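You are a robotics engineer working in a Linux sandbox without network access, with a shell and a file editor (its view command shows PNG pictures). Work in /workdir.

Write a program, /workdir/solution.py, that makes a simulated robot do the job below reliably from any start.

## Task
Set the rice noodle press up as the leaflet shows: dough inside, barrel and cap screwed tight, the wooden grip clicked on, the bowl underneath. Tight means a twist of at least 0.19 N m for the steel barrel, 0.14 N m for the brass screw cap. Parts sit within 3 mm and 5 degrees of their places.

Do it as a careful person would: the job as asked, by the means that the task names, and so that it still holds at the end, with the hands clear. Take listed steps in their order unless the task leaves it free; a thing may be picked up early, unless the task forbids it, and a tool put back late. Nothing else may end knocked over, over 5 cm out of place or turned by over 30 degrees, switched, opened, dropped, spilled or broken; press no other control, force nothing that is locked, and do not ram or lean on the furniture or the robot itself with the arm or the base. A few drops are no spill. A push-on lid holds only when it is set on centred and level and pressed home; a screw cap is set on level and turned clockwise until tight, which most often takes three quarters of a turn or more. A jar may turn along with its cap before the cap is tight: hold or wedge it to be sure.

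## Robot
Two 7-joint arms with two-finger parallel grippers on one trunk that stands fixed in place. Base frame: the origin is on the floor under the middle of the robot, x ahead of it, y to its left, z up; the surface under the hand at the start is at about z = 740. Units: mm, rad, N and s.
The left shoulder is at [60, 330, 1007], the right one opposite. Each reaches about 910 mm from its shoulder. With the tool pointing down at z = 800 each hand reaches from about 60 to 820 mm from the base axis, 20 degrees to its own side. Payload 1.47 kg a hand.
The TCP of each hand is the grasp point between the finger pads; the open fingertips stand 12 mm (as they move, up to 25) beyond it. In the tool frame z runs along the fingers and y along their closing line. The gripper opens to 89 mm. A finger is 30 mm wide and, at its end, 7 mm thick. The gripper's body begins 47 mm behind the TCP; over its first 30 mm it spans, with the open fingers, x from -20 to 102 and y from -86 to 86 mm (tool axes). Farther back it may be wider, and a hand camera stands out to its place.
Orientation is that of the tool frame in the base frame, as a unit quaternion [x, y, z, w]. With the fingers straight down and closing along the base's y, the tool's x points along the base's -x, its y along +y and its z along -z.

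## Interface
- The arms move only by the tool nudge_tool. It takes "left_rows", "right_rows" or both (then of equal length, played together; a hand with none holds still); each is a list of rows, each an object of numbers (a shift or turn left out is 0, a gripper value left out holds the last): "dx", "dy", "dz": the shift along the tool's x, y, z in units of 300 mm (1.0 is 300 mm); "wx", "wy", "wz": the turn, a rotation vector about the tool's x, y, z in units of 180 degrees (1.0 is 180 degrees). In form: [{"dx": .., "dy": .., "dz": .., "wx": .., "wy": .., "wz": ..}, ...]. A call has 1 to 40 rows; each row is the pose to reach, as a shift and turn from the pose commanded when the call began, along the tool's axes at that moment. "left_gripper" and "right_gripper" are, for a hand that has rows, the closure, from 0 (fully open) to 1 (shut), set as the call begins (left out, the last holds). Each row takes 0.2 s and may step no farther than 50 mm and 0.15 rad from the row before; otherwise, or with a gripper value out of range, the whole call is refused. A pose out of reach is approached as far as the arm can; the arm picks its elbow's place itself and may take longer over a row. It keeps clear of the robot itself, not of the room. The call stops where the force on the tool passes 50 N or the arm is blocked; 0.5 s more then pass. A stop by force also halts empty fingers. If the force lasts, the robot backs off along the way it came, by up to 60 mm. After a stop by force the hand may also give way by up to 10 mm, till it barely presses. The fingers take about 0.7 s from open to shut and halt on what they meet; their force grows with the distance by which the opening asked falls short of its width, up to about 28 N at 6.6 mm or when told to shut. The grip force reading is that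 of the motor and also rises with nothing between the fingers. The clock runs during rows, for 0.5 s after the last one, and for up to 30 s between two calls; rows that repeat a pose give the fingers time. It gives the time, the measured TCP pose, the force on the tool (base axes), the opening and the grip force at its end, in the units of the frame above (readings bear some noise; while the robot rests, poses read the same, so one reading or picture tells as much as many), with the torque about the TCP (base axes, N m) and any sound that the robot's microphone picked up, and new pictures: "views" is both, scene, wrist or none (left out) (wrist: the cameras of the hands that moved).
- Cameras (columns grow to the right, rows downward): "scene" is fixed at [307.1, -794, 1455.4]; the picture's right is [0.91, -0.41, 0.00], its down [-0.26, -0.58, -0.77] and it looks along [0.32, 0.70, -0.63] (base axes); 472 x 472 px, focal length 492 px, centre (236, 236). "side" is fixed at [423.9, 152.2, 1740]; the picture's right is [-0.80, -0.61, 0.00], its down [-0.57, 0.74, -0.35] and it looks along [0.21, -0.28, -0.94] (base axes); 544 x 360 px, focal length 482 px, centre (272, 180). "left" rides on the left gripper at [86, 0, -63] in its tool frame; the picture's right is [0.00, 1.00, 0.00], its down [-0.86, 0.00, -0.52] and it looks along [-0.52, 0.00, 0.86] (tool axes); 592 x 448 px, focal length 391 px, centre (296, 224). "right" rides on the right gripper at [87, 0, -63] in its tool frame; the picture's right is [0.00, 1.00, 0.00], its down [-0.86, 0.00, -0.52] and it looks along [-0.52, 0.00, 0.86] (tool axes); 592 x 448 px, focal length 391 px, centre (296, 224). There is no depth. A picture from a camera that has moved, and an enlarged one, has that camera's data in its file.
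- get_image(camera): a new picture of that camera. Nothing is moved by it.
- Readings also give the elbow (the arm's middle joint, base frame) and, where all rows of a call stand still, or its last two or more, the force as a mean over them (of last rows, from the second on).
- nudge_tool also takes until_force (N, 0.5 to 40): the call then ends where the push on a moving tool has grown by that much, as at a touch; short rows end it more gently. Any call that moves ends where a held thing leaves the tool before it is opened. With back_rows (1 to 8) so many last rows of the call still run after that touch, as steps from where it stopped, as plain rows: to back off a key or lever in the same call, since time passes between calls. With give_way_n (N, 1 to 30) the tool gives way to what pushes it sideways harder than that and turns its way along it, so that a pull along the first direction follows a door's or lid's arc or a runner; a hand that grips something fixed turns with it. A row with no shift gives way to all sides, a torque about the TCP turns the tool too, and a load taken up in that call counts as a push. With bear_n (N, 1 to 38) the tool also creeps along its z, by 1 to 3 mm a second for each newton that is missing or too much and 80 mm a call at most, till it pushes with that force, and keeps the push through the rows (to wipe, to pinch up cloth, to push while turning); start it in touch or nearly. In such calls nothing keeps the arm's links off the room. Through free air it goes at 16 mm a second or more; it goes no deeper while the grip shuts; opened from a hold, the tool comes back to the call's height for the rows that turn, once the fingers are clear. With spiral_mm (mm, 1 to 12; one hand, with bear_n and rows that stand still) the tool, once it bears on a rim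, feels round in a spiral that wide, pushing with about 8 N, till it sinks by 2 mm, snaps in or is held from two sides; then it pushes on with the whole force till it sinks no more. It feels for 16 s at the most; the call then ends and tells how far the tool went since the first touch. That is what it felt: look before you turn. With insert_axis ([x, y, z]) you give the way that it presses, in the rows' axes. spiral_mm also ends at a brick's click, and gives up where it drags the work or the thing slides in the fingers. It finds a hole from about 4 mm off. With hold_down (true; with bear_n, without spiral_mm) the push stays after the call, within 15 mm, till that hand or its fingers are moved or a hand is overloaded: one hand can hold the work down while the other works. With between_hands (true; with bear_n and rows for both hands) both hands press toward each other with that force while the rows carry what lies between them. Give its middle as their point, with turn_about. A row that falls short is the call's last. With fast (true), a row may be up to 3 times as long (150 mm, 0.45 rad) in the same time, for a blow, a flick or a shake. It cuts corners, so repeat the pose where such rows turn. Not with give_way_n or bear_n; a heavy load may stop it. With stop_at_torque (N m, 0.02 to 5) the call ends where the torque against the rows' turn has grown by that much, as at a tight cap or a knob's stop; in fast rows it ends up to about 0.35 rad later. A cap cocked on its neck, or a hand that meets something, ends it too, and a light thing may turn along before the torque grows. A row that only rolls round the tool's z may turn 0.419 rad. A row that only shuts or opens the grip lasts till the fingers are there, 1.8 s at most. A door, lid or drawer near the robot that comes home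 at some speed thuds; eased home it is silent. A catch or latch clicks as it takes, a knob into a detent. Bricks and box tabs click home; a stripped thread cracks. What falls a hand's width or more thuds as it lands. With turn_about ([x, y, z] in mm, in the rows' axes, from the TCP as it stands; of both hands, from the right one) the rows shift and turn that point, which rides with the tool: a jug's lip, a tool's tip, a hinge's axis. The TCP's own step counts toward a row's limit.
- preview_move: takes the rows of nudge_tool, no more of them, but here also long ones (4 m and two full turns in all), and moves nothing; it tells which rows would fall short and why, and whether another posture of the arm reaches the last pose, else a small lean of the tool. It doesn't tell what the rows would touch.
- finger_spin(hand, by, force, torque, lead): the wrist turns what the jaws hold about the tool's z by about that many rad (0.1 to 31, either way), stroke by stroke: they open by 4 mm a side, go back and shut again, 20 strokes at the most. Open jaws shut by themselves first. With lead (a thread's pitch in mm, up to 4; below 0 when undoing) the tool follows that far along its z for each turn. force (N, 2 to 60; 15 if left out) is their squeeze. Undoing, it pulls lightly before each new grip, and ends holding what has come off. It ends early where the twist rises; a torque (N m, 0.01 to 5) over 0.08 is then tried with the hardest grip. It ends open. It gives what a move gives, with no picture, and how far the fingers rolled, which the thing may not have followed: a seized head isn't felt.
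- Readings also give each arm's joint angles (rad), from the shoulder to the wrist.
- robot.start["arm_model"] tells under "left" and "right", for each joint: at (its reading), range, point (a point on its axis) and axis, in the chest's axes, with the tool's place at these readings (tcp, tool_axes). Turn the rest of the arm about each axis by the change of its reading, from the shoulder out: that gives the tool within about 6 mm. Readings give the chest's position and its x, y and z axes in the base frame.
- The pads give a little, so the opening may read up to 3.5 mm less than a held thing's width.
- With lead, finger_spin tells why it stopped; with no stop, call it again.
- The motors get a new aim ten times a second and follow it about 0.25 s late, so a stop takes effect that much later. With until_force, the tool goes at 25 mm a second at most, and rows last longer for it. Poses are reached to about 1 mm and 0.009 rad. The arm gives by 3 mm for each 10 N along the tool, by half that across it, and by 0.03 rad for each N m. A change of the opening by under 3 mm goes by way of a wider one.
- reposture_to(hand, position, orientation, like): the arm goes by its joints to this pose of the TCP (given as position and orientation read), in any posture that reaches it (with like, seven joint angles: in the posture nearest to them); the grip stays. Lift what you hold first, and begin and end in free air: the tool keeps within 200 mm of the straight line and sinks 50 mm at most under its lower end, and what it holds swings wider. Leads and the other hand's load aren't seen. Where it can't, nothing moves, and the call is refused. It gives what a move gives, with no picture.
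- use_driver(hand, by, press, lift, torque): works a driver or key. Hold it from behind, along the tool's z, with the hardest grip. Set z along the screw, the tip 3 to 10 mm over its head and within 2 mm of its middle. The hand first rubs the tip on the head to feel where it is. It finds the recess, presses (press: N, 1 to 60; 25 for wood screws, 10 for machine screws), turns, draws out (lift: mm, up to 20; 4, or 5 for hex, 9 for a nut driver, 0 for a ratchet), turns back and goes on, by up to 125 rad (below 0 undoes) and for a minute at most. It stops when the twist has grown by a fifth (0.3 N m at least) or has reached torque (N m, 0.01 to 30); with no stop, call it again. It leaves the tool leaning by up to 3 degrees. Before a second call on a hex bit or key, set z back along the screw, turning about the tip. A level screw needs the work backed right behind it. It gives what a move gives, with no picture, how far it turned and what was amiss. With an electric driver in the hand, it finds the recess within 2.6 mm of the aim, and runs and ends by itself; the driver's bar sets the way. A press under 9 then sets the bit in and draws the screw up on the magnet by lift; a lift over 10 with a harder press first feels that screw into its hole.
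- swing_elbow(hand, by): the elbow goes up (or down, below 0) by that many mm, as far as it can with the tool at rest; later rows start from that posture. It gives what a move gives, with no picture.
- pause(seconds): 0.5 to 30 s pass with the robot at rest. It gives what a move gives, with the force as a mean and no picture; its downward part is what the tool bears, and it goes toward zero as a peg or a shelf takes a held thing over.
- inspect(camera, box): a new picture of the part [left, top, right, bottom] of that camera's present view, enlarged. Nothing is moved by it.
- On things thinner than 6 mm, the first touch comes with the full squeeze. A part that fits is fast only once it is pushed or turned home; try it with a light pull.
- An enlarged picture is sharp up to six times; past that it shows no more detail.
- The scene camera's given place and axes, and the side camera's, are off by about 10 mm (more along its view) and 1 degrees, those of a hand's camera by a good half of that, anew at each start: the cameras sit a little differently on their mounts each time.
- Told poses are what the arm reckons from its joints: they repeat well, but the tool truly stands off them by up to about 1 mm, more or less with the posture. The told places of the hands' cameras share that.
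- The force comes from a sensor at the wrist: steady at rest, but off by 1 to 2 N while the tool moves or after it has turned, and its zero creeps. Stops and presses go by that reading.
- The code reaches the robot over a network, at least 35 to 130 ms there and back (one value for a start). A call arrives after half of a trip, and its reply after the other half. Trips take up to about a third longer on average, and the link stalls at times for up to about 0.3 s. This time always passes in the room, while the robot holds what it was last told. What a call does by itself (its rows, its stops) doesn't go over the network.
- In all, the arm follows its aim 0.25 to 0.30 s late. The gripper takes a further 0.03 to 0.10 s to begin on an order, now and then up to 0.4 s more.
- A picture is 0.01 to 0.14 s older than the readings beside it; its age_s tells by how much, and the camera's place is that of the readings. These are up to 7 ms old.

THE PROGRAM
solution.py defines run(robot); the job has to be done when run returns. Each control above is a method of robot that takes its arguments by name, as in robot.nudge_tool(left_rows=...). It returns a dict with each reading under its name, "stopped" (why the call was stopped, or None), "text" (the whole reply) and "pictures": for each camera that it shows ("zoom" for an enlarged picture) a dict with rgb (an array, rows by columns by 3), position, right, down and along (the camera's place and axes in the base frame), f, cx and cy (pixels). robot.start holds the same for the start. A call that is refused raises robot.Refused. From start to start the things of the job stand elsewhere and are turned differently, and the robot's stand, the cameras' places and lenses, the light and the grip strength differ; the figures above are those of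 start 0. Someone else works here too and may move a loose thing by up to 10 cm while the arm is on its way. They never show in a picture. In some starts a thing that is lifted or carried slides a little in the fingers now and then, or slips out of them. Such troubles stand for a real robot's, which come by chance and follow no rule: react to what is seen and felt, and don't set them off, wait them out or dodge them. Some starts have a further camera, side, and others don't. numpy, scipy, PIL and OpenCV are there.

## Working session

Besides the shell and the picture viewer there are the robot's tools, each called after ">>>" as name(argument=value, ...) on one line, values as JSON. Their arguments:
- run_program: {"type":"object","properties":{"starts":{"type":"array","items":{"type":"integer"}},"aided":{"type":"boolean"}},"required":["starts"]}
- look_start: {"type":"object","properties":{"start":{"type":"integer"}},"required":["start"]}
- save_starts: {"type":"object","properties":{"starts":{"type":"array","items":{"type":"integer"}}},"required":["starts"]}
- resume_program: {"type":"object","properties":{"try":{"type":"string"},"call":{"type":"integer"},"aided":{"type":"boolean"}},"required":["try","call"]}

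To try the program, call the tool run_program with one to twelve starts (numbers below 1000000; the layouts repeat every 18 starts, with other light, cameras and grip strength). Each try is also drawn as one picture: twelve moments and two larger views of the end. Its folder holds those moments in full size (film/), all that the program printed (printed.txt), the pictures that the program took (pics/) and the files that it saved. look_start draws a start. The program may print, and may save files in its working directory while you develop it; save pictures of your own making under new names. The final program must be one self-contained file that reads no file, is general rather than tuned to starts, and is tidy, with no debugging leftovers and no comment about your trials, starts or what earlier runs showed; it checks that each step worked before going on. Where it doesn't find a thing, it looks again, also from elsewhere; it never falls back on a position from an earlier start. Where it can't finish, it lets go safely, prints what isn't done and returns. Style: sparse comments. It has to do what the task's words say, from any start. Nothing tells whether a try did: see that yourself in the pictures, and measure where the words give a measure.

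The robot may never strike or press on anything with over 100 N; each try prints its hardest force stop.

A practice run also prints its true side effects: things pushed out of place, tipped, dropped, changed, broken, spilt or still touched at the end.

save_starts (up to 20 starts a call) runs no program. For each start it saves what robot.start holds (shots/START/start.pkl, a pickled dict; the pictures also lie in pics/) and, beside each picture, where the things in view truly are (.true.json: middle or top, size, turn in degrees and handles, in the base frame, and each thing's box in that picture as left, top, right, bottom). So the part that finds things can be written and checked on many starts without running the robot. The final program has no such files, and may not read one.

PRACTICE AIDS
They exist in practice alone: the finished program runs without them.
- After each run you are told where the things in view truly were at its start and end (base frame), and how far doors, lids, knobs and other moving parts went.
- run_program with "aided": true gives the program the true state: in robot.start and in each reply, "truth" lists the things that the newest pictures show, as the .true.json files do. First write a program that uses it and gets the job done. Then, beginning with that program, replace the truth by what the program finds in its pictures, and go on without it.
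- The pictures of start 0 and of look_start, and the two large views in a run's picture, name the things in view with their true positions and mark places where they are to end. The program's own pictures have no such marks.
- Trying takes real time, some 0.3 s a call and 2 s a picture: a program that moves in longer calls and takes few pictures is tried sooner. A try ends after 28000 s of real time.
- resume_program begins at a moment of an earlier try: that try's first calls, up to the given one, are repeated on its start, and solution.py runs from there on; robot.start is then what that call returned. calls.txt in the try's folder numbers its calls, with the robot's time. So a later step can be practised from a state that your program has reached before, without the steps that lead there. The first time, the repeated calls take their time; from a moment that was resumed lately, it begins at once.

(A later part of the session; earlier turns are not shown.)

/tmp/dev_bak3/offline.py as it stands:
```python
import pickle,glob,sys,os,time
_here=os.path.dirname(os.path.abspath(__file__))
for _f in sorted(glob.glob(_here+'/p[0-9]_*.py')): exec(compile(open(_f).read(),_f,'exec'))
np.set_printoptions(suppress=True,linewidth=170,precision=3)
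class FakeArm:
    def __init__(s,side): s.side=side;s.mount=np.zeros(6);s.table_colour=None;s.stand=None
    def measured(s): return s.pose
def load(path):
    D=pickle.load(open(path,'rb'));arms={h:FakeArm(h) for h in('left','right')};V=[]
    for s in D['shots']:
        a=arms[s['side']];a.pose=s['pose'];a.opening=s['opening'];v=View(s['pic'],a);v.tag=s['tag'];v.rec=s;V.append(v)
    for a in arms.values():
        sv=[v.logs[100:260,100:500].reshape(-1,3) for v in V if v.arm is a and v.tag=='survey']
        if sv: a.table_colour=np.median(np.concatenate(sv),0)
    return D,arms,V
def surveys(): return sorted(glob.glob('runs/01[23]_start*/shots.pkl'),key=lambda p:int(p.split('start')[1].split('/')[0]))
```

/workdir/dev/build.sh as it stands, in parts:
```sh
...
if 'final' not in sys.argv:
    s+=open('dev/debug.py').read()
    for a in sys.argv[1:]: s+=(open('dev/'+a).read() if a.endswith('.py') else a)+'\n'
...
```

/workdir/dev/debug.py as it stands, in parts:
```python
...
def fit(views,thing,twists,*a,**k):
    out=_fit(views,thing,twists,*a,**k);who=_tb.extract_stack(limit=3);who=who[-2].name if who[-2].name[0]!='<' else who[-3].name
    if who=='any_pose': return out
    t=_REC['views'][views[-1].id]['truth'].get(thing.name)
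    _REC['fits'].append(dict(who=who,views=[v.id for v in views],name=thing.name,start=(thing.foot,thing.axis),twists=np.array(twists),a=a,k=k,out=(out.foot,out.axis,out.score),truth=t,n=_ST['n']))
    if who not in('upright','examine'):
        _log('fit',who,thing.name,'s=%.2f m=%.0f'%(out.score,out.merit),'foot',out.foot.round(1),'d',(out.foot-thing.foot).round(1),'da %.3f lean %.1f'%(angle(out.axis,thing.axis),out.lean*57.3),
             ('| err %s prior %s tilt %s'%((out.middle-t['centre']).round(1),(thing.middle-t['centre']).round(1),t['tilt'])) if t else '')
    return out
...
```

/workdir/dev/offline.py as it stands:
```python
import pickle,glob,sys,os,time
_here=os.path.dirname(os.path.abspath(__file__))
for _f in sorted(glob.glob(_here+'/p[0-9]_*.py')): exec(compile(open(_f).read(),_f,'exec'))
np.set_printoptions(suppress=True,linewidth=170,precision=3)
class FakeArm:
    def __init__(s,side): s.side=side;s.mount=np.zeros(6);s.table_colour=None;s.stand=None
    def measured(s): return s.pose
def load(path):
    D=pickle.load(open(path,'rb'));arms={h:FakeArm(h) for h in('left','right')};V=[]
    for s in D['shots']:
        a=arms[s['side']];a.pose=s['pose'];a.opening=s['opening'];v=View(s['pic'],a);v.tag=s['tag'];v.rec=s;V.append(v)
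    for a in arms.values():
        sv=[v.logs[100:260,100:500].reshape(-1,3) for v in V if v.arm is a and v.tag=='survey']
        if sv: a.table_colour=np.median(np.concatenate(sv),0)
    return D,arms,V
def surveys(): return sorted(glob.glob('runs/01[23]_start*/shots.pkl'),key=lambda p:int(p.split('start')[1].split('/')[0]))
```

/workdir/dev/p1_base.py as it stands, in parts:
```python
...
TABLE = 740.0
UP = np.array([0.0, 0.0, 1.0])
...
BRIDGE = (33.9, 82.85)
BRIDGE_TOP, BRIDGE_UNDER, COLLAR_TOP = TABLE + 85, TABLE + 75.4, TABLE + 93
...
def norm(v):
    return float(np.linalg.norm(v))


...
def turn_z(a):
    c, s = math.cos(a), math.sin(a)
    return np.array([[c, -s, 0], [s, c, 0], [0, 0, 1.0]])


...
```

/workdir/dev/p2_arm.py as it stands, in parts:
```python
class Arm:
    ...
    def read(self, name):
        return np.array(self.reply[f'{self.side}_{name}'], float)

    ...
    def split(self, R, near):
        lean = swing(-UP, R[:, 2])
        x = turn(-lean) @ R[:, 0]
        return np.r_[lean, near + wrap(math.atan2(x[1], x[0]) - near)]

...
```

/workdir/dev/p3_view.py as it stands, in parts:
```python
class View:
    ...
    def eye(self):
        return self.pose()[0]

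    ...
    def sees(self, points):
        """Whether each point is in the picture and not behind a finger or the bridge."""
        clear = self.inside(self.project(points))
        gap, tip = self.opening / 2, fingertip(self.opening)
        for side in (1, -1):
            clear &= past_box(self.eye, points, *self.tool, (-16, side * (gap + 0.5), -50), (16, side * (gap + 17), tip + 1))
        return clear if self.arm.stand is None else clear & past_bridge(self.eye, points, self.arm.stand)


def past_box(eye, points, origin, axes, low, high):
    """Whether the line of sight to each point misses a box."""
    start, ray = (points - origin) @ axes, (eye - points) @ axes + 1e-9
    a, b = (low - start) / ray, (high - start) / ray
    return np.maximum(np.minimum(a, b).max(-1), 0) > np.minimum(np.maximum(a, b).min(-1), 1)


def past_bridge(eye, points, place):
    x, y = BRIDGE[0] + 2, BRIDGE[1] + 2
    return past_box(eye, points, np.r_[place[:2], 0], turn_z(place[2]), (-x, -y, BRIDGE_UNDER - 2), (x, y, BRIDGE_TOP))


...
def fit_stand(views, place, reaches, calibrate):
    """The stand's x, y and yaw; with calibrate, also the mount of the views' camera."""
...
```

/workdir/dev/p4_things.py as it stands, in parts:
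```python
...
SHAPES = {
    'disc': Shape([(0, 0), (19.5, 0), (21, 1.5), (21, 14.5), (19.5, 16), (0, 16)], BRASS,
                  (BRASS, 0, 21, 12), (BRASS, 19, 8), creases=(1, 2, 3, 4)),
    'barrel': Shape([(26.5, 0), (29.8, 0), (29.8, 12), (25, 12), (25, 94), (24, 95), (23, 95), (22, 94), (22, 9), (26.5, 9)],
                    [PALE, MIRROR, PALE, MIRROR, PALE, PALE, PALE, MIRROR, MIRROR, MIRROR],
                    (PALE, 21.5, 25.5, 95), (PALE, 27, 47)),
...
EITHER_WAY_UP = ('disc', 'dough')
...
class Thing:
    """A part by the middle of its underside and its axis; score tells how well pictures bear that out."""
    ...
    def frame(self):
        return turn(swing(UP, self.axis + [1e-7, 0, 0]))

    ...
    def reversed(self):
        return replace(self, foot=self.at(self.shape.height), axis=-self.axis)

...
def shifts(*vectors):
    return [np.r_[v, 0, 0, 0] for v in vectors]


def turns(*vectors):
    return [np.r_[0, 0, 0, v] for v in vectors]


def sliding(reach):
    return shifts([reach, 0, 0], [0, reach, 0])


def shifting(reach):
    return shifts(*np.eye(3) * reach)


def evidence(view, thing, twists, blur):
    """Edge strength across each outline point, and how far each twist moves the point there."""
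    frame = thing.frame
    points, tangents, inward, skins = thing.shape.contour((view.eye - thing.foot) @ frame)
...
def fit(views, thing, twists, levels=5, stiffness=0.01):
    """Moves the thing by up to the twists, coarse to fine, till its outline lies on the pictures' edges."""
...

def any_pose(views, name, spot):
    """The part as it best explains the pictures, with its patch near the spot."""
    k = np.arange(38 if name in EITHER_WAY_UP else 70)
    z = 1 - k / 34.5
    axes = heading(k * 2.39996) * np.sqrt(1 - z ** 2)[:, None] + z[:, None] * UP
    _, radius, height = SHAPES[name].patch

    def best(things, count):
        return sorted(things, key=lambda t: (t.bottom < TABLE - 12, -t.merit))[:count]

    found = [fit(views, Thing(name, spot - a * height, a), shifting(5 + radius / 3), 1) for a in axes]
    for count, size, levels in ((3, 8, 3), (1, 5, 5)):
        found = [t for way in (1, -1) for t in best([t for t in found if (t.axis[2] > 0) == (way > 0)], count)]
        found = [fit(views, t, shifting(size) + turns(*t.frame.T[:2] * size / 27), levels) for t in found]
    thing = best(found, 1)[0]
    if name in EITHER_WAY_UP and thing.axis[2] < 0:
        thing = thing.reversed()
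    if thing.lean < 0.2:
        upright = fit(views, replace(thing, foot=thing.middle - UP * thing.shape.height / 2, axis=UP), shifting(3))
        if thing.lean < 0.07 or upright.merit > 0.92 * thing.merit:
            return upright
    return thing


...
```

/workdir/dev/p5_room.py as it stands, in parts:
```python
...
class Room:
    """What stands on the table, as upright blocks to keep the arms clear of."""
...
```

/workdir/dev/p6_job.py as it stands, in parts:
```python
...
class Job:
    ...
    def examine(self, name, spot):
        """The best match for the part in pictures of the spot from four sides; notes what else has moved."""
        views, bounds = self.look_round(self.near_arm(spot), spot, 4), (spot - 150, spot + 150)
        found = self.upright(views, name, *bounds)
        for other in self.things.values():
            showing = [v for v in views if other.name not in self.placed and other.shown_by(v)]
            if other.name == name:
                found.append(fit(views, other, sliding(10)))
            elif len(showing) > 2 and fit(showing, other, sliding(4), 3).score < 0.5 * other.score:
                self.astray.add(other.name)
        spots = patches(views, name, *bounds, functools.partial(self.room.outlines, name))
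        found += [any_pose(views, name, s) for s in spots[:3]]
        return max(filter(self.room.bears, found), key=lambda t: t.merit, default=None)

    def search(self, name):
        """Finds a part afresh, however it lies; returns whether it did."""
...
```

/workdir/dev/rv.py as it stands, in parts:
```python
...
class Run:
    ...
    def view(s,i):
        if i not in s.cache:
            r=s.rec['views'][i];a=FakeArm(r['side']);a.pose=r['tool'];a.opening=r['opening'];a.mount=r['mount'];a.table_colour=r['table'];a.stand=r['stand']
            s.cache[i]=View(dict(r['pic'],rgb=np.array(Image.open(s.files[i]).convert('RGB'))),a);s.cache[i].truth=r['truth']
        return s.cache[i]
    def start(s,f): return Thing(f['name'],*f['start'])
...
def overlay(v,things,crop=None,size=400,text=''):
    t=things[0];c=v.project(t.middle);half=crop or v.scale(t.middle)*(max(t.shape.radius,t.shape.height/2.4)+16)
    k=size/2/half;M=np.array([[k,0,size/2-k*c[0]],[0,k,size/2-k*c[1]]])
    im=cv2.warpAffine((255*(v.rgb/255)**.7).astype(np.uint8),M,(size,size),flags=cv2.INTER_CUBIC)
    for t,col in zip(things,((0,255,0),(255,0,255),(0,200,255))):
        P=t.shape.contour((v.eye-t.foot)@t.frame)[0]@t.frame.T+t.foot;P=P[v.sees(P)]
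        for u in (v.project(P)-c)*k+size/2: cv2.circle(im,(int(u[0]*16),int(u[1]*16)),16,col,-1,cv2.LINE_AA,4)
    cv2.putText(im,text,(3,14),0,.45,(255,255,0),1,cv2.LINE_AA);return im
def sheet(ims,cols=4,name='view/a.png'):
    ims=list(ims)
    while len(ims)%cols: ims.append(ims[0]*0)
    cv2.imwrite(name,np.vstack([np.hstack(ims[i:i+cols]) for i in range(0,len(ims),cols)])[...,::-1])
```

```bash
cd /workdir; grep -h "fit slide_bowl" runs/026_*/log.txt runs/025_*/log.txt runs/024_*/log.txt | sed -e 's/ \+/ /g' | cut -c1-170 | head -70; ls runs/026_start1; cat runs/026_start1/calls.txt | tail -5
```

```text
 201 512.0 fit slide_bowl bowl s=0.83 m=68 foot [ 592. -101.3 740. ] d [ 1.7 -0.8 0. ] da 0.000 lean 0.0 | err [ 1. -0.3 0.5] prior [-0.8 0.4 0.5] tilt 0
 205 518.3 fit slide_bowl bowl s=0.76 m=63 foot [ 640. -100.7 740. ] d [ 1.7 -0.2 0. ] da 0.000 lean 0.0 | err [ 1. -0.7 0.5] prior [-0.8 -0.5 0.5] tilt 0
 209 522.7 fit slide_bowl bowl s=0.77 m=57 foot [ 646.5 -100.9 740. ] d [-0.8 -0.3 0. ] da 0.000 lean 0.0 | err [ 1.5 -0.9 0.5] prior [ 2.2 -0.5 0.5] tilt 0
 213 527.0 fit slide_bowl bowl s=0.73 m=56 foot [ 650.7 -100.7 740. ] d [ 0.5 -0.2 0. ] da 0.000 lean 0.0 | err [ 0.7 -0.7 0.5] prior [ 0.2 -0.5 0.5] tilt 0
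 259 674.2 fit slide_bowl bowl s=0.75 m=67 foot [ 591.2 -100.4 740. ] d [0.9 0.2 0. ] da 0.000 lean 0.0 | err [ 1.2 -0.4 0.5] prior [ 0.2 -0.6 0.5] tilt 0
 263 680.4 fit slide_bowl bowl s=0.69 m=60 foot [ 639.5 -101.2 740. ] d [ 1.2 -0.6 0. ] da 0.000 lean 0.0 | err [ 1.5 -0.2 0.5] prior [0.2 0.5 0.5] tilt 0
 267 684.9 fit slide_bowl bowl s=0.74 m=59 foot [ 646.9 -100.2 740. ] d [-0.3 0.3 0. ] da 0.000 lean 0.0 | err [ 0.9 -0.2 0.5] prior [ 1.2 -0.5 0.5] tilt 0
 273 691.3 fit slide_bowl bowl s=0.73 m=57 foot [ 650.7 -100.5 740. ] d [0.5 0. 0. ] da 0.000 lean 0.0 | err [ 0.7 -0.5 0.5] prior [ 0.2 -0.5 0.5] tilt 0
 320 849.8 fit slide_bowl bowl s=0.77 m=67 foot [592.4 -99.5 740. ] d [2.2 1.1 0. ] da 0.000 lean 0.0 | err [ 1.4 -0.5 0.5] prior [-0.8 -1.6 0.5] tilt 0
 324 855.9 fit slide_bowl bowl s=0.77 m=61 foot [ 640. -100.4 740. ] d [1.7 0.2 0. ] da 0.000 lean 0.0 | err [ 1. -0.4 0.5] prior [-0.8 -0.5 0.5] tilt 0
 328 860.4 fit slide_bowl bowl s=0.74 m=56 foot [ 647.2 -100.9 740. ] d [ 0. -0.3 0. ] da 0.000 lean 0.0 | err [ 1.2 -0.9 0.5] prior [ 1.2 -0.5 0.5] tilt 0
 333 865.7 fit slide_bowl bowl s=0.72 m=56 foot [649.9 -99.9 740. ] d [-0.3 0.6 0. ] da 0.000 lean 0.0 | err [0.9 0.1 0.5] prior [ 1.2 -0.5 0.5] tilt 0
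 415 1115.5 fit slide_bowl bowl s=0.79 m=74 foot [ 592.1 -102.6 740. ] d [ 1.9 -2. 0. ] da 0.000 lean 0.0 | err [ 1.1 -0.6 0.5] prior [-0.8 1.4 0.5] tilt 0
 421 1123.8 fit slide_bowl bowl s=0.72 m=60 foot [ 640.9 -101.2 740. ] d [ 2.7 -0.6 0. ] da 0.000 lean 0.0 | err [ 0.9 -0.2 0.5] prior [-1.8 0.5 0.5] tilt 0
 425 1128.3 fit slide_bowl bowl s=0.76 m=57 foot [ 645.7 -100.7 740. ] d [-1.6 -0.2 0. ] da 0.000 lean 0.0 | err [ 0.7 -0.7 0.5] prior [ 2.2 -0.5 0.5] tilt 0
 429 1132.6 fit slide_bowl bowl s=0.72 m=57 foot [ 649.8 -100.5 740. ] d [-0.5 0. 0. ] da 0.000 lean 0.0 | err [ 0.8 -0.5 0.5] prior [ 1.2 -0.5 0.5] tilt 0
 172 438.7 fit slide_bowl bowl s=0.96 m=78 foot [590.8 -1.2 740. ] d [ 0.8 -0.3 0. ] da 0.000 lean 0.0 | err [-0.2 -1.2 0.5] prior [-1. -0.9 0.5] tilt 0
 176 444.8 fit slide_bowl bowl s=0.88 m=57 foot [637.8 -0.3 740. ] d [-0.2 0.6 0. ] da 0.000 lean 0.0 | err [-0.2 -1.3 0.5] prior [ 0. -1.9 0.5] tilt 0
 180 449.6 fit slide_bowl bowl s=0.89 m=53 foot [647. -1.2 740. ] d [ 0. -0.3 0. ] da 0.000 lean 0.0 | err [-1. -1.2 0.5] prior [-1. -0.9 0.5] tilt 0
 184 454.1 fit slide_bowl bowl s=1.00 m=51 foot [649.5 -1.1 740. ] d [-0.5 -0.2 0. ] da 0.000 lean 0.0 | err [-0.5 -1.1 0.5] prior [ 0. -0.9 0.5] tilt 0
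 227 602.4 fit slide_bowl bowl s=0.70 m=49 foot [592. 49.6 740. ] d [ 1.7 -0.6 0. ] da 0.000 lean 0.0 | err [1. 0.6 0.5] prior [-0.7 1.2 0.5] tilt 0
 231 608.6 fit slide_bowl bowl s=0.59 m=44 foot [640.2 50.4 740. ] d [1.9 0.2 0. ] da 0.000 lean 0.0 | err [1.2 0.4 0.5] prior [-0.7 0.2 0.5] tilt 0
 235 613.0 fit slide_bowl bowl s=0.69 m=45 foot [647.8 50.4 740. ] d [0.5 0.2 0. ] da 0.000 lean 0.0 | err [0.8 0.4 0.5] prior [0.3 0.2 0.5] tilt 0
 239 617.2 fit slide_bowl bowl s=0.76 m=46 foot [649.5 50.1 740. ] d [-0.8 -0.2 0. ] da 0.000 lean 0.0 | err [1.5 0.1 0.5] prior [2.3 0.2 0.5] tilt 0
 298 798.3 fit slide_bowl bowl s=0.84 m=68 foot [592.5 50.2 740. ] d [2.2 0. 0. ] da 0.000 lean 0.0 | err [0.5 0.2 0.5] prior [-1.7 0.2 0.5] tilt 0
 302 804.4 fit slide_bowl bowl s=0.70 m=50 foot [640.2 51. 740. ] d [1.9 0.8 0. ] da 0.000 lean 0.0 | err [1.2 0. 0.5] prior [-0.7 -0.8 0.5] tilt 0
 306 809.0 fit slide_bowl bowl s=0.72 m=49 foot [647.5 49.8 740. ] d [ 0.2 -0.5 0. ] da 0.000 lean 0.0 | err [0.5 0.8 0.5] prior [0.3 1.2 0.5] tilt 0
 312 815.3 fit slide_bowl bowl s=0.84 m=51 foot [650.9 50.4 740. ] d [0.6 0.2 0. ] da 0.000 lean 0.0 | err [0.9 0.4 0.5] prior [0.3 0.2 0.5] tilt 0
 359 966.9 fit slide_bowl bowl s=0.69 m=52 foot [593.4 50.2 740. ] d [3.1 0. 0. ] da 0.000 lean 0.0 | err [1.4 0.2 0.5] prior [-1.7 0.2 0.5] tilt 0
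 363 973.1 fit slide_bowl bowl s=0.65 m=48 foot [641.3 50.7 740. ] d [3. 0.5 0. ] da 0.000 lean 0.0 | err [ 1.3 -0.3 0.5] prior [-1.7 -0.8 0.5] tilt 0
 367 977.6 fit slide_bowl bowl s=0.75 m=49 foot [646.4 50.9 740. ] d [-0.9 0.6 0. ] da 0.000 lean 0.0 | err [ 1.4 -0.1 0.5] prior [ 2.3 -0.8 0.5] tilt 0
 371 981.9 fit slide_bowl bowl s=0.78 m=47 foot [651.1 49.5 740. ] d [ 0.8 -0.8 0. ] da 0.000 lean 0.0 | err [ 1.1 -0.5 0.5] prior [0.3 0.2 0.5] tilt 0
 431 1178.8 fit slide_bowl bowl s=0.83 m=58 foot [592.3 51.6 740. ] d [2. 1.4 0. ] da 0.000 lean 0.0 | err [1.3 0.6 0.5] prior [-0.7 -0.8 0.5] tilt 0
 435 1185.0 fit slide_bowl bowl s=0.71 m=51 foot [640.3 51.3 740. ] d [2. 1.1 0. ] da 0.000 lean 0.0 | err [0.3 0.3 0.5] prior [-1.7 -0.8 0.5] tilt 0
 439 1189.5 fit slide_bowl bowl s=0.77 m=51 foot [646.8 50.6 740. ] d [-0.5 0.3 0. ] da 0.000 lean 0.0 | err [0.8 0.6 0.5] prior [1.3 0.2 0.5] tilt 0
 445 1195.8 fit slide_bowl bowl s=0.82 m=49 foot [650.8 49.5 740. ] d [ 0.5 -0.8 0. ] da 0.000 lean 0.0 | err [0.8 0.5 0.5] prior [0.3 1.2 0.5] tilt 0
 186 465.4 fit slide_bowl bowl s=0.62 m=50 foot [593. -0.5 740. ] d [ 2.5 -0.8 0. ] da 0.000 lean 0.0 | err [ 2. -0.5 0.5] prior [-0.5 0.3 0.5] tilt 0
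 190 471.6 fit slide_bowl bowl s=0.62 m=53 foot [640. 0.1 740. ] d [ 1.6 -0.2 0. ] da 0.000 lean 0.0 | err [1. 0.1 0.5] prior [-0.5 0.3 0.5] tilt 0
 194 476.2 fit slide_bowl bowl s=0.76 m=48 foot [647.6 0.4 740. ] d [0.2 0.2 0. ] da 0.000 lean 0.0 | err [1.6 0.4 0.5] prior [1.5 0.3 0.5] tilt 0
 198 480.6 fit slide_bowl bowl s=0.75 m=49 foot [650.2 0.3 740. ] d [-0.3 0. 0. ] da 0.000 lean 0.0 | err [1.2 0.3 0.5] prior [1.5 0.3 0.5] tilt 0
 244 630.6 fit slide_bowl bowl s=0.84 m=68 foot [591.7 2. 740. ] d [0.9 0.3 0. ] da 0.000 lean 0.0 | err [-1.3 2. 0.5] prior [-2.3 1.7 0.5] tilt 0
 248 636.9 fit slide_bowl bowl s=0.76 m=59 foot [639.2 1. 740. ] d [ 0.5 -0.6 0. ] da 0.000 lean 0.0 | err [-0.8 2. 0.5] prior [-1.3 2.6 0.5] tilt 0
 252 641.5 fit slide_bowl bowl s=0.74 m=57 foot [647.3 1.9 740. ] d [-0.5 0.3 0. ] da 0.000 lean 0.0 | err [-1.7 1.9 0.5] prior [-1.3 1.6 0.5] tilt 0
 258 648.3 fit slide_bowl bowl s=0.78 m=52 foot [651.4 1.9 740. ] d [0.6 0.3 0. ] da 0.000 lean 0.0 | err [-0.6 1.9 0.5] prior [-1.3 1.6 0.5] tilt 0
 321 850.9 fit slide_bowl bowl s=0.81 m=61 foot [593.3 0.3 740. ] d [2.8 0. 0. ] da 0.000 lean 0.0 | err [1.3 0.3 0.5] prior [-1.5 0.3 0.5] tilt 0
 325 857.2 fit slide_bowl bowl s=0.64 m=52 foot [640.7 0.9 740. ] d [2.2 0.6 0. ] da 0.000 lean 0.0 | err [ 1.7 -0.1 0.5] prior [-0.5 -0.7 0.5] tilt 0
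 329 861.9 fit slide_bowl bowl s=0.72 m=47 foot [647.3 0.3 740. ] d [-0.2 0. 0. ] da 0.000 lean 0.0 | err [1.3 0.3 0.5] prior [1.5 0.3 0.5] tilt 0
 333 866.3 fit slide_bowl bowl s=0.73 m=48 foot [650.5 0.6 740. ] d [0. 0.3 0. ] da 0.000 lean 0.0 | err [1.5 0.6 0.5] prior [1.5 0.3 0.5] tilt 0
 421 1157.0 fit slide_bowl bowl s=0.38 m=33 foot [592.6 0.4 740. ] d [ 1.9 -1.2 0. ] da 0.000 lean 0.0 | err [ 2.6 -1.6 0.5] prior [ 0.7 -0.3 0.5] tilt 0
 425 1163.2 fit slide_bowl bowl s=0.45 m=33 foot [640. 3.5 740. ] d [1.2 1.9 0. ] da 0.000 lean 0.0 | err [2. 1.5 0.5] prior [ 0.7 -0.4 0.5] tilt 0
 429 1167.8 fit slide_bowl bowl s=0.46 m=33 foot [647.1 1.9 740. ] d [-0.6 0.3 0. ] da 0.000 lean 0.0 | err [1.1 0.9 0.5] prior [1.7 0.6 0.5] tilt 0
 433 1172.3 fit slide_bowl bowl s=0.53 m=32 foot [651.2 0.8 740. ] d [ 0.5 -0.8 0. ] da 0.000 lean 0.0 | err [1.2 0.8 0.5] prior [0.7 1.6 0.5] tilt 0
 241 565.9 fit slide_bowl bowl s=0.91 m=85 foot [591.3 300.5 740. ] d [1.7 0.2 0. ] da 0.000 lean 0.0 | err [1.3 0.5 0.5] prior [-0.4 0.3 0.5] tilt 0
 245 571.7 fit slide_bowl bowl s=0.86 m=61 foot [638.8 300.9 740. ] d [1.2 0.6 0. ] da 0.000 lean 0.0 | err [ 1.8 -0.1 0.5] prior [ 0.6 -0.7 0.5] tilt 0
 249 575.9 fit slide_bowl bowl s=0.90 m=54 foot [646.4 299.5 740. ] d [-0.2 -0.8 0. ] da 0.000 lean 0.0 | err [1.4 0.5 0.5] prior [1.6 1.3 0.5] tilt 0
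 253 579.9 fit slide_bowl bowl s=0.90 m=56 foot [649.9 301.1 740. ] d [0.3 0.8 0. ] da 0.000 lean 0.0 | err [1.9 0.1 0.5] prior [ 1.6 -0.7 0.5] tilt 0
 310 733.6 fit slide_bowl bowl s=0.85 m=64 foot [592.1 299.7 740. ] d [ 2.5 -0.6 0. ] da 0.000 lean 0.0 | err [ 2.1 -0.3 0.5] prior [-0.4 0.3 0.5] tilt 0
 314 739.3 fit slide_bowl bowl s=0.79 m=56 foot [639.3 298.7 740. ] d [ 1.7 -1.6 0. ] da 0.000 lean 0.0 | err [ 2.3 -1.3 0.5] prior [0.6 0.3 0.5] tilt 0
 318 743.5 fit slide_bowl bowl s=0.84 m=50 foot [646.6 301.2 740. ] d [0. 0.9 0. ] da 0.000 lean 0.0 | err [ 2.6 -0.8 0.5] prior [ 2.6 -1.7 0.5] tilt 0
 322 747.5 fit slide_bowl bowl s=0.89 m=51 foot [649.6 300.1 740. ] d [ 0. -0.2 0. ] da 0.000 lean 0.0 | err [ 1.6 -0.9 0.5] prior [ 1.6 -0.7 0.5] tilt 0
 346 831.2 fit slide_bowl bowl s=0.84 m=49 foot [651.6 299.6 740. ] d [ 2. -0.6 0. ] da 0.000 lean 0.0 | err [ 1.6 -0.4 0.5] prior [-0.4 0.3 0.5] tilt 0
 351 835.9 fit slide_bowl bowl s=0.83 m=48 foot [651.5 299.5 740. ] d [ 1.9 -0.8 0. ] da 0.000 lean 0.0 | err [ 1.5 -0.5 0.5] prior [-0.4 0.3 0.5] tilt 0
 400 1000.4 fit slide_bowl bowl s=0.87 m=65 foot [590.7 300.6 740. ] d [1.1 0.3 0. ] da 0.000 lean 0.0 | err [ 1.7 -0.4 0.5] prior [ 0.6 -0.7 0.5] tilt 0
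 404 1006.4 fit slide_bowl bowl s=0.79 m=53 foot [639.1 300.3 740. ] d [1.6 0. 0. ] da 0.000 lean 0.0 | err [ 2.1 -0.7 0.5] prior [ 0.6 -0.7 0.5] tilt 0
 408 1010.6 fit slide_bowl bowl s=0.81 m=49 foot [646.4 300. 740. ] d [-0.2 -0.3 0. ] da 0.000 lean 0.0 | err [ 1.4 -0. 0.5] prior [1.6 0.3 0.5] tilt 0
 413 1015.6 fit slide_bowl bowl s=0.87 m=50 foot [649.9 300. 740. ] d [ 0.3 -0.3 0. ] da 0.000 lean 0.0 | err [ 1.9 -0. 0.5] prior [1.6 0.3 0.5] tilt 0
calls.txt
film
film.png
log.txt
pics
printed.txt
rec.pkl
solution.py
189 470.8 s nudge_tool
190 473.8 s nudge_tool
191 473.9 s get_image
192 479.5 s nudge_tool
193 481.1 s nudge_tool
```

```bash
cd /workdir; cat > /tmp/t16.py <<'E'
exec(open('/workdir/dev/rv.py').read())
ims=[]
for path in sorted(glob.glob('runs/026_*'))+['runs/023_start4','runs/023_start12','runs/023_start14','runs/023_start15']:
    r=Run(path);fs=[f for f in r.fits if f['who']=='slide_bowl' and f['out'][0][0]>644 and f['truth']]
    for f in fs[:2]:
        v=r.view(f['views'][0]);t=r.start(f);o=fit([v],t,sliding(10))
        st,n=fit_stand([v],v.arm.stand,(4,2),False)
        tr=np.array(f['truth']['centre'])
        print(path[5:],v.arm.side,'s %.2f'%o.score,'err',(o.middle-tr)[:2].round(1),'stand',(v.arm.stand[:2]-[650,round(v.arm.stand[1]/50)*50]).round(1),'seen',(st[:2]-[650,round(st[1]/50)*50]).round(1),n,(v.eye-t.middle).round())
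    if fs and len(ims)<8: ims.append(overlay(v,[o],size=380,text=path[9:],crop=220))
sheet(ims,4)
E
python3 /tmp/t16.py
```

```text
026_start0 right s 0.77 err [ 1.5 -0.9] stand [ 0.2 -0.5] seen [ 0.2 -0.5] 4.0 [-87.  -7. 117.]
026_start0 right s 0.73 err [ 0.7 -0.7] stand [ 0.2 -0.5] seen [ 0.7 -0.6] 10.0 [-87.  -7. 118.]
026_start1 right s 0.89 err [-1.  -1.2] stand [ 0.  -0.9] seen [-0.9 -0.9] 20.0 [-75.   0. 125.]
026_start1 right s 1.00 err [-0.5 -1.1] stand [ 0.  -0.9] seen [-1.  -0.9] 19.0 [-75.   1. 124.]
026_start10 left s 0.69 err [0.8 0.4] stand [0.3 0.2] seen [1.2 0.3] 12.0 [-75.   0. 106.]
026_start10 left s 0.76 err [1.5 0.1] stand [0.3 0.2] seen [1.4 0.2] 19.0 [-75.  -0. 106.]
026_start5 right s 0.76 err [1.6 0.4] stand [0.5 0.3] seen [1.1 0.3] 10.0 [-84.   0. 118.]
026_start5 right s 0.75 err [1.2 0.3] stand [0.5 0.3] seen [1.1 0.3] 16.0 [-84.   0. 118.]
026_start8 left s 0.90 err [1.4 0.5] stand [-0.4  0.3] seen [0.9 0.3] 18.0 [-76.  -1. 114.]
026_start8 left s 0.90 err [1.9 0.1] stand [-0.4  0.3] seen [1.1 0.3] 19.0 [-76.  -0. 114.]
023_start4 right s 0.82 err [ 1.1 -0.2] stand [-0.  -0.5] seen [ 0.7 -0.6] 20.0 [-79.  -1. 119.]
023_start4 right s 0.81 err [ 1.3 -0.2] stand [-0.  -0.5] seen [ 1.1 -0.5] 18.0 [-78.  -1. 120.]
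023_start12 right s 0.73 err [-0.2  0.2] stand [-0.3  0.7] seen [-0.5  0.7] 18.0 [-87.  -1. 129.]
023_start12 right s 0.79 err [0.4 1. ] stand [-0.3  0.7] seen [-0.1  0.7] 21.0 [-87.  -1. 130.]
023_start14 right s 0.71 err [0.4 0. ] stand [0.  0.7] seen [0.9 0.7] 12.0 [-82.   0. 115.]
023_start14 right s 0.79 err [1.3 0.3] stand [0.  0.7] seen [0.7 0.7] 17.0 [-82.   0. 115.]
023_start15 right s 0.86 err [0.7 0.7] stand [ 0.2 -0.2] seen [-0.3 -0.2] 21.0 [-85.   1. 131.]
023_start15 right s 0.86 err [0.8 0.8] stand [ 0.2 -0.2] seen [-0.5 -0.2] 21.0 [-86.   2. 131.]
```

View /workdir/view/a.png

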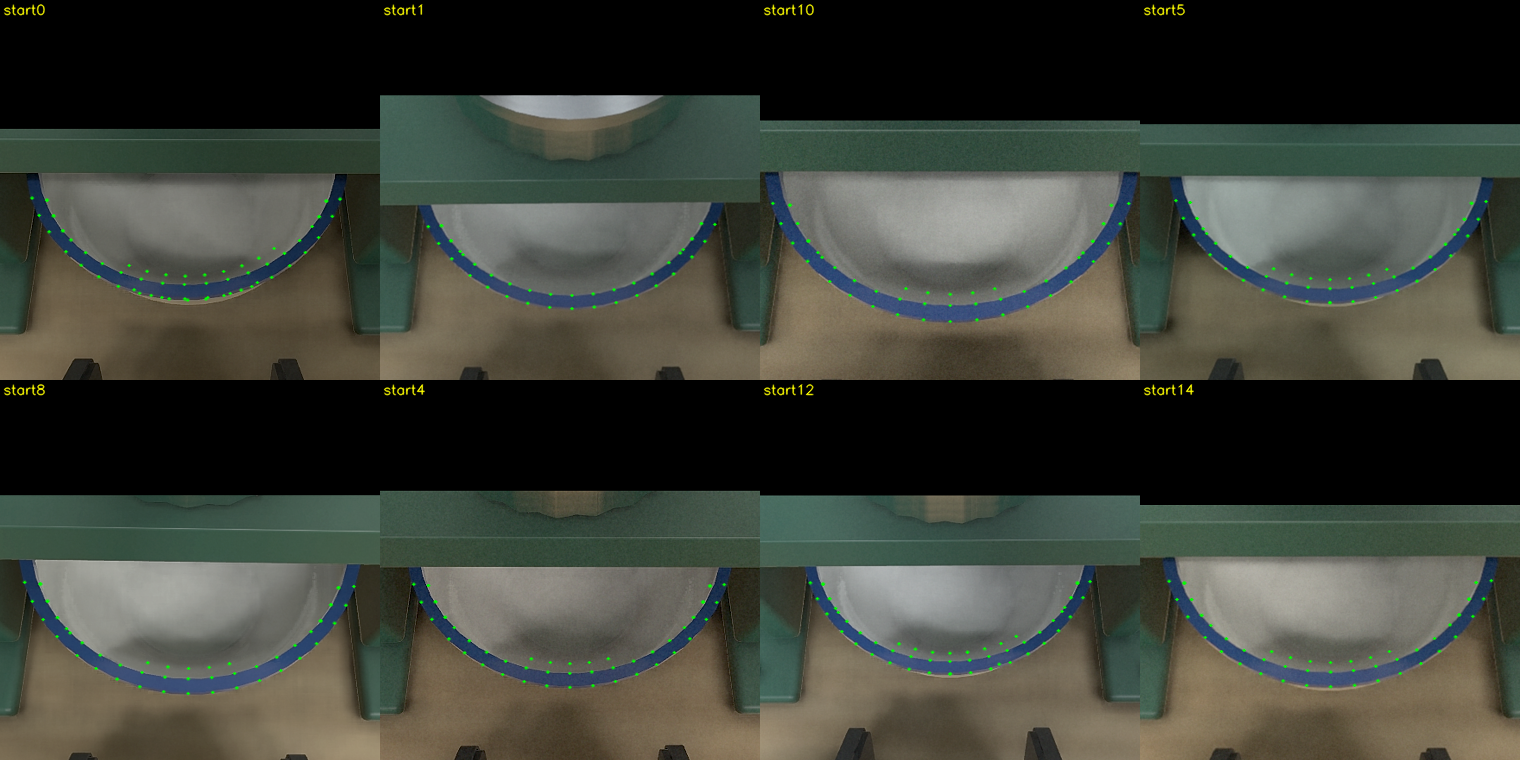

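```bash
cd /workdir; cp -r dev /tmp/dev_bak4; python3 - <<'E'
import re
def sub(f,a,b):
    s=open(f).read();assert s.count(a)==1,(f,a,s.count(a));open(f,'w').write(s.replace(a,b))
sub('dev/p3_view.py','''def past_bridge(eye, points, place):
    x, y = BRIDGE[0] + 2, BRIDGE[1] + 2
    return past_box(eye, points, np.r_[place[:2], 0], turn_z(place[2]), (-x, -y, BRIDGE_UNDER - 2), (x, y, BRIDGE_TOP))
''','''def past_stand(eye, points, place):
    x, y = BRIDGE[0] + 2, BRIDGE[1] + 2
    corners = ((-x, -y, BRIDGE_UNDER - 2), y), ((-x, 68, TABLE), y), ((-x, -68, TABLE), -y)
    return np.all([past_box(eye, points, np.r_[place[:2], 0], turn_z(place[2]), low, (x, end, BRIDGE_TOP))
                   for low, end in corners], 0)
''')
sub('dev/p3_view.py','clear & past_bridge(','clear & past_stand(')
sub('dev/p3_view.py','not behind a finger or the bridge','not behind a finger or the stand')
sub('dev/p4_things.py','''    def best(things, count):
        return sorted(things, key=lambda t: (t.bottom < TABLE - 12, -t.merit))[:count]

    found = [fit(views, Thing(name, spot - a * height, a), shifting(5 + radius / 3), 1) for a in axes]
    for count, size, levels in ((3, 8, 3), (1, 5, 5)):
        found = [t for way in (1, -1) for t in best([t for t in found if (t.axis[2] > 0) == (way > 0)], count)]
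        found = [fit(views, t, shifting(size) + turns(*t.frame.T[:2] * size / 27), levels) for t in found]
    thing = best(found, 1)[0]
    if name in EITHER_WAY_UP and thing.axis[2] < 0:
        thing = thing.reversed()
    if thing.lean < 0.2:
''','''    def best(things, count):
        ranked = sorted(things, key=lambda t: (t.bottom < TABLE - 12, -t.merit))
        return [t for t in ranked if t.axis[2] > 0][:count] + [t for t in ranked if t.axis[2] <= 0][:count]

    found = best([fit(views, Thing(name, spot - a * height, a), shifting(5 + radius / 3), 1) for a in axes], 3)
    return best([fit(views, t, tumbling(t, 8), 3) for t in found], 1)


def refined(views, thing):
    """The closest fit with all freedoms; upright if that does about as well."""
    thing = fit(views, thing, tumbling(thing, 5))
    if thing.name in EITHER_WAY_UP and thing.axis[2] < 0:
        thing = thing.reversed()
    if thing.lean < 0.2:
''')
sub('dev/p4_things.py','''def any_pose(views, name, spot):
    """The part as it best explains the pictures, with its patch near the spot."""''','''def rough_poses(views, name, spot):
    """How the part best explains the pictures with its patch near the spot, once for each way up."""''')
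sub('dev/p4_things.py','''def turns(*vectors):
    return [np.r_[0, 0, 0, v] for v in vectors]


''','')
sub('dev/p4_things.py','''    return shifts(*np.eye(3) * reach)
''','''    return shifts(*np.eye(3) * reach)


def tumbling(thing, reach):
    return shifting(reach) + [np.r_[0, 0, 0, axis * reach / 27] for axis in thing.frame.T[:2]]
''')
sub('dev/p6_job.py','''        found += [any_pose(views, name, s) for s in spots[:3]]
        return max(filter(self.room.bears, found), key=lambda t: t.merit, default=None)
''','''        found += [t for s in spots[:3] for t in rough_poses(views, name, s)]
        return max(filter(self.room.bears, (refined(views, t) for t in found)), key=lambda t: t.merit, default=None)
''')
sub('dev/debug.py',"if who=='any_pose': return out","if who in('rough_poses','refined'): return out")
E
grep -n "turns(" dev/*.py; grep -n "examine\|INJECT\|left the tool" runs/026_start2/log.txt | cut -c1-200; ls /tmp/t*.py; cat dev/t_drop.py | head -40
```

```text
dev/collect.py:5:    def regauge(): return fit([v],thing,shifts(6*R[:,0],6*R[:,2])+turns(0.15*R[:,1]),stiffness=0.04)
7:  30   78.1      > examine dough [641.6 137.1 762.5]
8:  38   95.1      < examine dough[639.9 163.4 758.3]^89 s0.93 m57 | err [-1.4 -1.1  0.7] tilt 90 age 0
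46:  99  223.9      stop: row 12 (left hand): the held thing left the tool  [659.7, 128.2, 928.2] [-0.3, -1.3, -0.2] 0.0
52: 101  226.4        > examine barrel [662.6 129.7 785. ]
53: 109  243.3        < examine barrel[690.  225.7 740. ]^0 s0.49 m50 | err [ 6.  -1.3 -3.5] tilt 9 age 0
63: 113  275.5        > examine barrel [690.  225.7 785. ]
64: 122  293.3        < examine barrel[689.4 225.7 740. ]^0 s0.46 m52 | err [ 5.4 -1.3 -3.5] tilt 9 age 0
73: 124  310.4        > examine barrel [689.4 225.7 785. ]
74: 133  328.7        < examine barrel[689.1 225.8 740. ]^0 s0.45 m49 | err [ 5.1 -1.2 -3.5] tilt 9 age 0
83: 135  345.9        > examine barrel [689.1 225.8 785. ]
84: 144  363.1        < examine barrel[689.4 225.5 740. ]^0 s0.45 m51 | err [ 5.4 -1.5 -3.5] tilt 9 age 0
/tmp/t.py
/tmp/t10.py
/tmp/t11.py
/tmp/t12.py
/tmp/t13.py
/tmp/t14.py
/tmp/t15.py
/tmp/t16.py
/tmp/t2.py
/tmp/t3.py
/tmp/t4.py
/tmp/t5.py
/tmp/t6.py
/tmp/t7.py
/tmp/t8.py
/tmp/t9.py
exec(open('/workdir/dev/rv.py').read())
from multiprocessing import Pool
def samples(names):
    for name in names:
        for path in sorted(glob.glob('runs/019_start*')):
            r=Run(path)
            for d in r.rec['drops']:
                if d['name']==name: yield path,d
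def others(r,d,vs):
    out=[]
    for k,(f,a) in d['others'].items():
        t=Thing(k,f,a);tr=vs[1].truth.get(k)
        if tr is None or (norm(t.middle-tr['centre'])<5 and tr['tilt']<5): out.append(t)
    return out
def one(x):
    path,d=x;r=Run(path);name=d['name'];vs=[r.view(i) for i in d['views']];c=np.array(d['truth']['centre']);t0=time.time()
    P=patches(vs,name,c-150,c+150,others(r,d,vs));t1=time.time()
    A=[any_pose(vs,name,p) for p in P[:int(os.environ.get('W',1))]]
    A=[a for a in A if a];k=int(np.argmax([a[0].merit for a in A]));t=A[k][0]
    return ('%-7s %2s rank %d err %s tilt %3.0f/%3d s %.2f m %.0f t %.1f'%(name,path.split('start')[1],k,(t.middle-c).round(1),t.lean*57.3,d['truth']['tilt'],t.score,t.merit,time.time()-t1)
        +''.join(' (%.0f m%.0f)'%(w.lean*57.3,w.merit) for w in A[k][1:])+''.join(' | s%.2f m%.0f d%.0f'%(a[0].score,a[0].merit,norm(a[0].middle-c)) for j,a in enumerate(A) if j!=k),
            overlay(vs[int(os.environ.get('V',0))],[t],size=260,text=path.split('start')[1]),(path,d,t.foot,t.axis))
if __name__=='__main__':
    cv2.setNumThreads(1)
    with Pool(2) as p: R=p.map(one,list(samples(sys.argv[1:])),1)
    for l,_,_ in R: print(l)
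    sheet([r[1] for r in R],7);pickle.dump([r[2] for r in R],open('/tmp/drop_fits.pkl','wb'))
```

```bash
cd /workdir; cat > dev/t_exam.py <<'E'
# replays the examine calls of runs with the present code: t_exam.py GLOB [name...]
exec(open('/workdir/dev/rv.py').read())
from multiprocessing import Pool
import re
def cases(pat,names):
    for path in sorted(glob.glob('runs/'+pat)):
        r=Run(path)
        if 'drops' in r.rec:
            for d in r.rec['drops']:
                if not names or d['name'] in names: yield path,d['name'],d['views'],np.array(d['truth']['centre'],float)+[15,-10,0]
            continue
        spot=None
        for l in open(path+'/log.txt'):
            m=re.search(r'> examine (\w+) \[(.*)\]',l)
            if m: name,spot,n0=m[1],np.array(m[2].split(),float),int(l.split()[0])
            if '< examine' in l and (not names or name in names):
                n1=int(l.split()[0]);yield path,name,[i for i,v in enumerate(r.rec['views']) if n0<v['n']<=n1],spot
def one(x):
    path,name,ids,spot=x;r=Run(path);vs=[r.view(i) for i in ids]
    job=Job.__new__(Job);job.room=Room();job.things=job.room.things;job.astray=set();job.placed=set();job.room.stand=vs[0].arm.stand
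    job.near_arm=lambda s:None;job.look_round=lambda *a,**k:vs
    truth={}
    for v in vs: truth.update(v.truth)
    for k,t in truth.items():
        if k in SHAPES and k!=name and 'centre' in t and t.get('tilt',0)<5: job.things[k]=Thing(k,np.array(t['centre'])-UP*SHAPES[k].height/2,UP)
    t0=time.time();t=job.examine(name,spot);tr=truth.get(name)
    if t is None: return '%s %s none'%(path[5:],name),np.zeros((260,260,3),np.uint8),True
    e=t.middle-tr['centre'] if tr else np.full(3,np.nan);tl=tr['tilt'] if tr else -1
    dt=abs(t.lean*57.3-tl);dt=min(dt,abs(180-t.lean*57.3-tl)) if name in EITHER_WAY_UP else dt
    return '%s %-7s err %s tilt %3.0f/%3d s %.2f m %.0f t %.1f'%(path[5:],name,e.round(1),t.lean*57.3,tl,t.score,t.merit,time.time()-t0),overlay(vs[0],[t],size=260,text=path[5:]),not(norm(e)<3 and dt<5 and t.merit>32)
if __name__=='__main__':
    cv2.setNumThreads(1)
    with Pool(2) as p: R=p.map(one,list(cases(sys.argv[1],sys.argv[2:])),1)
    for l,_,bad in R:
        if bad or os.environ.get('ALL'): print(l)
    print(len(R),'cases',sum(r[2] for r in R),'doubtful')
    if any(r[2] for r in R): sheet([r[1] for r in R if r[2]][:21],7)
E
ALL=1 timeout 560 python3 dev/t_exam.py '026_start*'
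```

```text
026_start0 dough   err [-0.8  0.5  1.4] tilt   0/  0 s 0.79 m 52 t 11.0
026_start0 dough   err [-0.2  0.8  1.4] tilt   0/  0 s 0.85 m 59 t 10.0
026_start0 bowl    err [-0.1 -0.7  1.4] tilt   0/  0 s 0.83 m 92 t 21.7
026_start0 bowl    err [-0.  -0.8  1.6] tilt   0/  0 s 0.82 m 87 t 24.8
026_start0 bowl    err [-0.1 -0.7  1.3] tilt   0/  0 s 0.88 m 90 t 19.5
026_start0 plate   err [ 0.6 -0.1  0.8] tilt 178/  0 s 0.88 m 59 t 10.3
026_start1 dough   err [-0.5  0.9  1.3] tilt   0/  0 s 0.92 m 67 t 9.6
026_start10 dough   err [-0.  -0.2  1.1] tilt   0/  0 s 0.72 m 44 t 6.6
026_start10 barrel  err [0.1 0.1 0.5] tilt   0/  0 s 0.85 m 132 t 12.3
026_start10 barrel  err [0.1 0.1 0.5] tilt   0/  0 s 0.89 m 140 t 13.3
026_start10 bowl    err [ 0.2 -0.7  2.7] tilt   0/  0 s 0.65 m 58 t 16.6
026_start10 bowl    err [ 0.6 -0.5  2.1] tilt   0/  0 s 0.84 m 85 t 17.3
026_start10 bowl    err [ 0.3 -0.3  1.4] tilt   0/  0 s 0.88 m 115 t 17.1
026_start10 bowl    err [ 0.  -0.8  2.9] tilt   0/  0 s 0.64 m 56 t 16.7
026_start10 bowl    err [ 0.7 -0.5  1.8] tilt   0/  0 s 0.88 m 117 t 17.9
026_start2 dough   err [-1.6 -1.1  0.7] tilt  88/ 90 s 0.93 m 57 t 7.3
026_start2 barrel  err [-0.1 -1.  -0.2] tilt   8/  9 s 0.87 m 130 t 15.5
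026_start2 barrel  err [-0.1 -1.1 -0.1] tilt   8/  9 s 0.83 m 124 t 16.5
026_start2 barrel  err [-0.2 -1.1  0.2] tilt   8/  9 s 0.83 m 127 t 17.1
026_start2 barrel  err [-0.2 -1.2  0.1] tilt   8/  9 s 0.84 m 128 t 20.5
026_start5 dough   err [0.6 1.8 1.1] tilt   0/  0 s 0.91 m 60 t 9.0
026_start5 bowl    err [1.7 1.2 3. ] tilt   0/  0 s 0.78 m 79 t 15.9
026_start5 bowl    err [-1.6  2.2  0.5] tilt   0/  0 s 0.56 m 43 t 17.8
026_start5 bowl    err [-0.5  0.7  1.4] tilt   0/  0 s 0.85 m 88 t 15.8
026_start5 bowl    err [0.  0.1 2.1] tilt   0/  0 s 0.86 m 94 t 19.1
026_start5 bowl    err [0.4 0.8 1.5] tilt   0/  0 s 0.85 m 149 t 22.8
026_start8 dough   err [ 0.  -0.3  1.4] tilt   0/  0 s 0.69 m 47 t 6.9
026_start8 disc    err [-0.5 -0.2  0.7] tilt   0/  0 s 0.94 m 75 t 9.3
026_start8 plunger err [ 0.2 -0.   1.5] tilt   0/  0 s 0.85 m 70 t 13.5
026_start8 bowl    err [-0.1  0.1  2. ] tilt   0/  0 s 0.83 m 109 t 23.8
026_start8 bowl    err [-0.4 -0.5  2.5] tilt   0/  0 s 0.71 m 53 t 15.2
026_start8 bowl    err [-0.5 -0.5  2.4] tilt   0/  0 s 0.83 m 79 t 14.4
32 cases 2 doubtful
```

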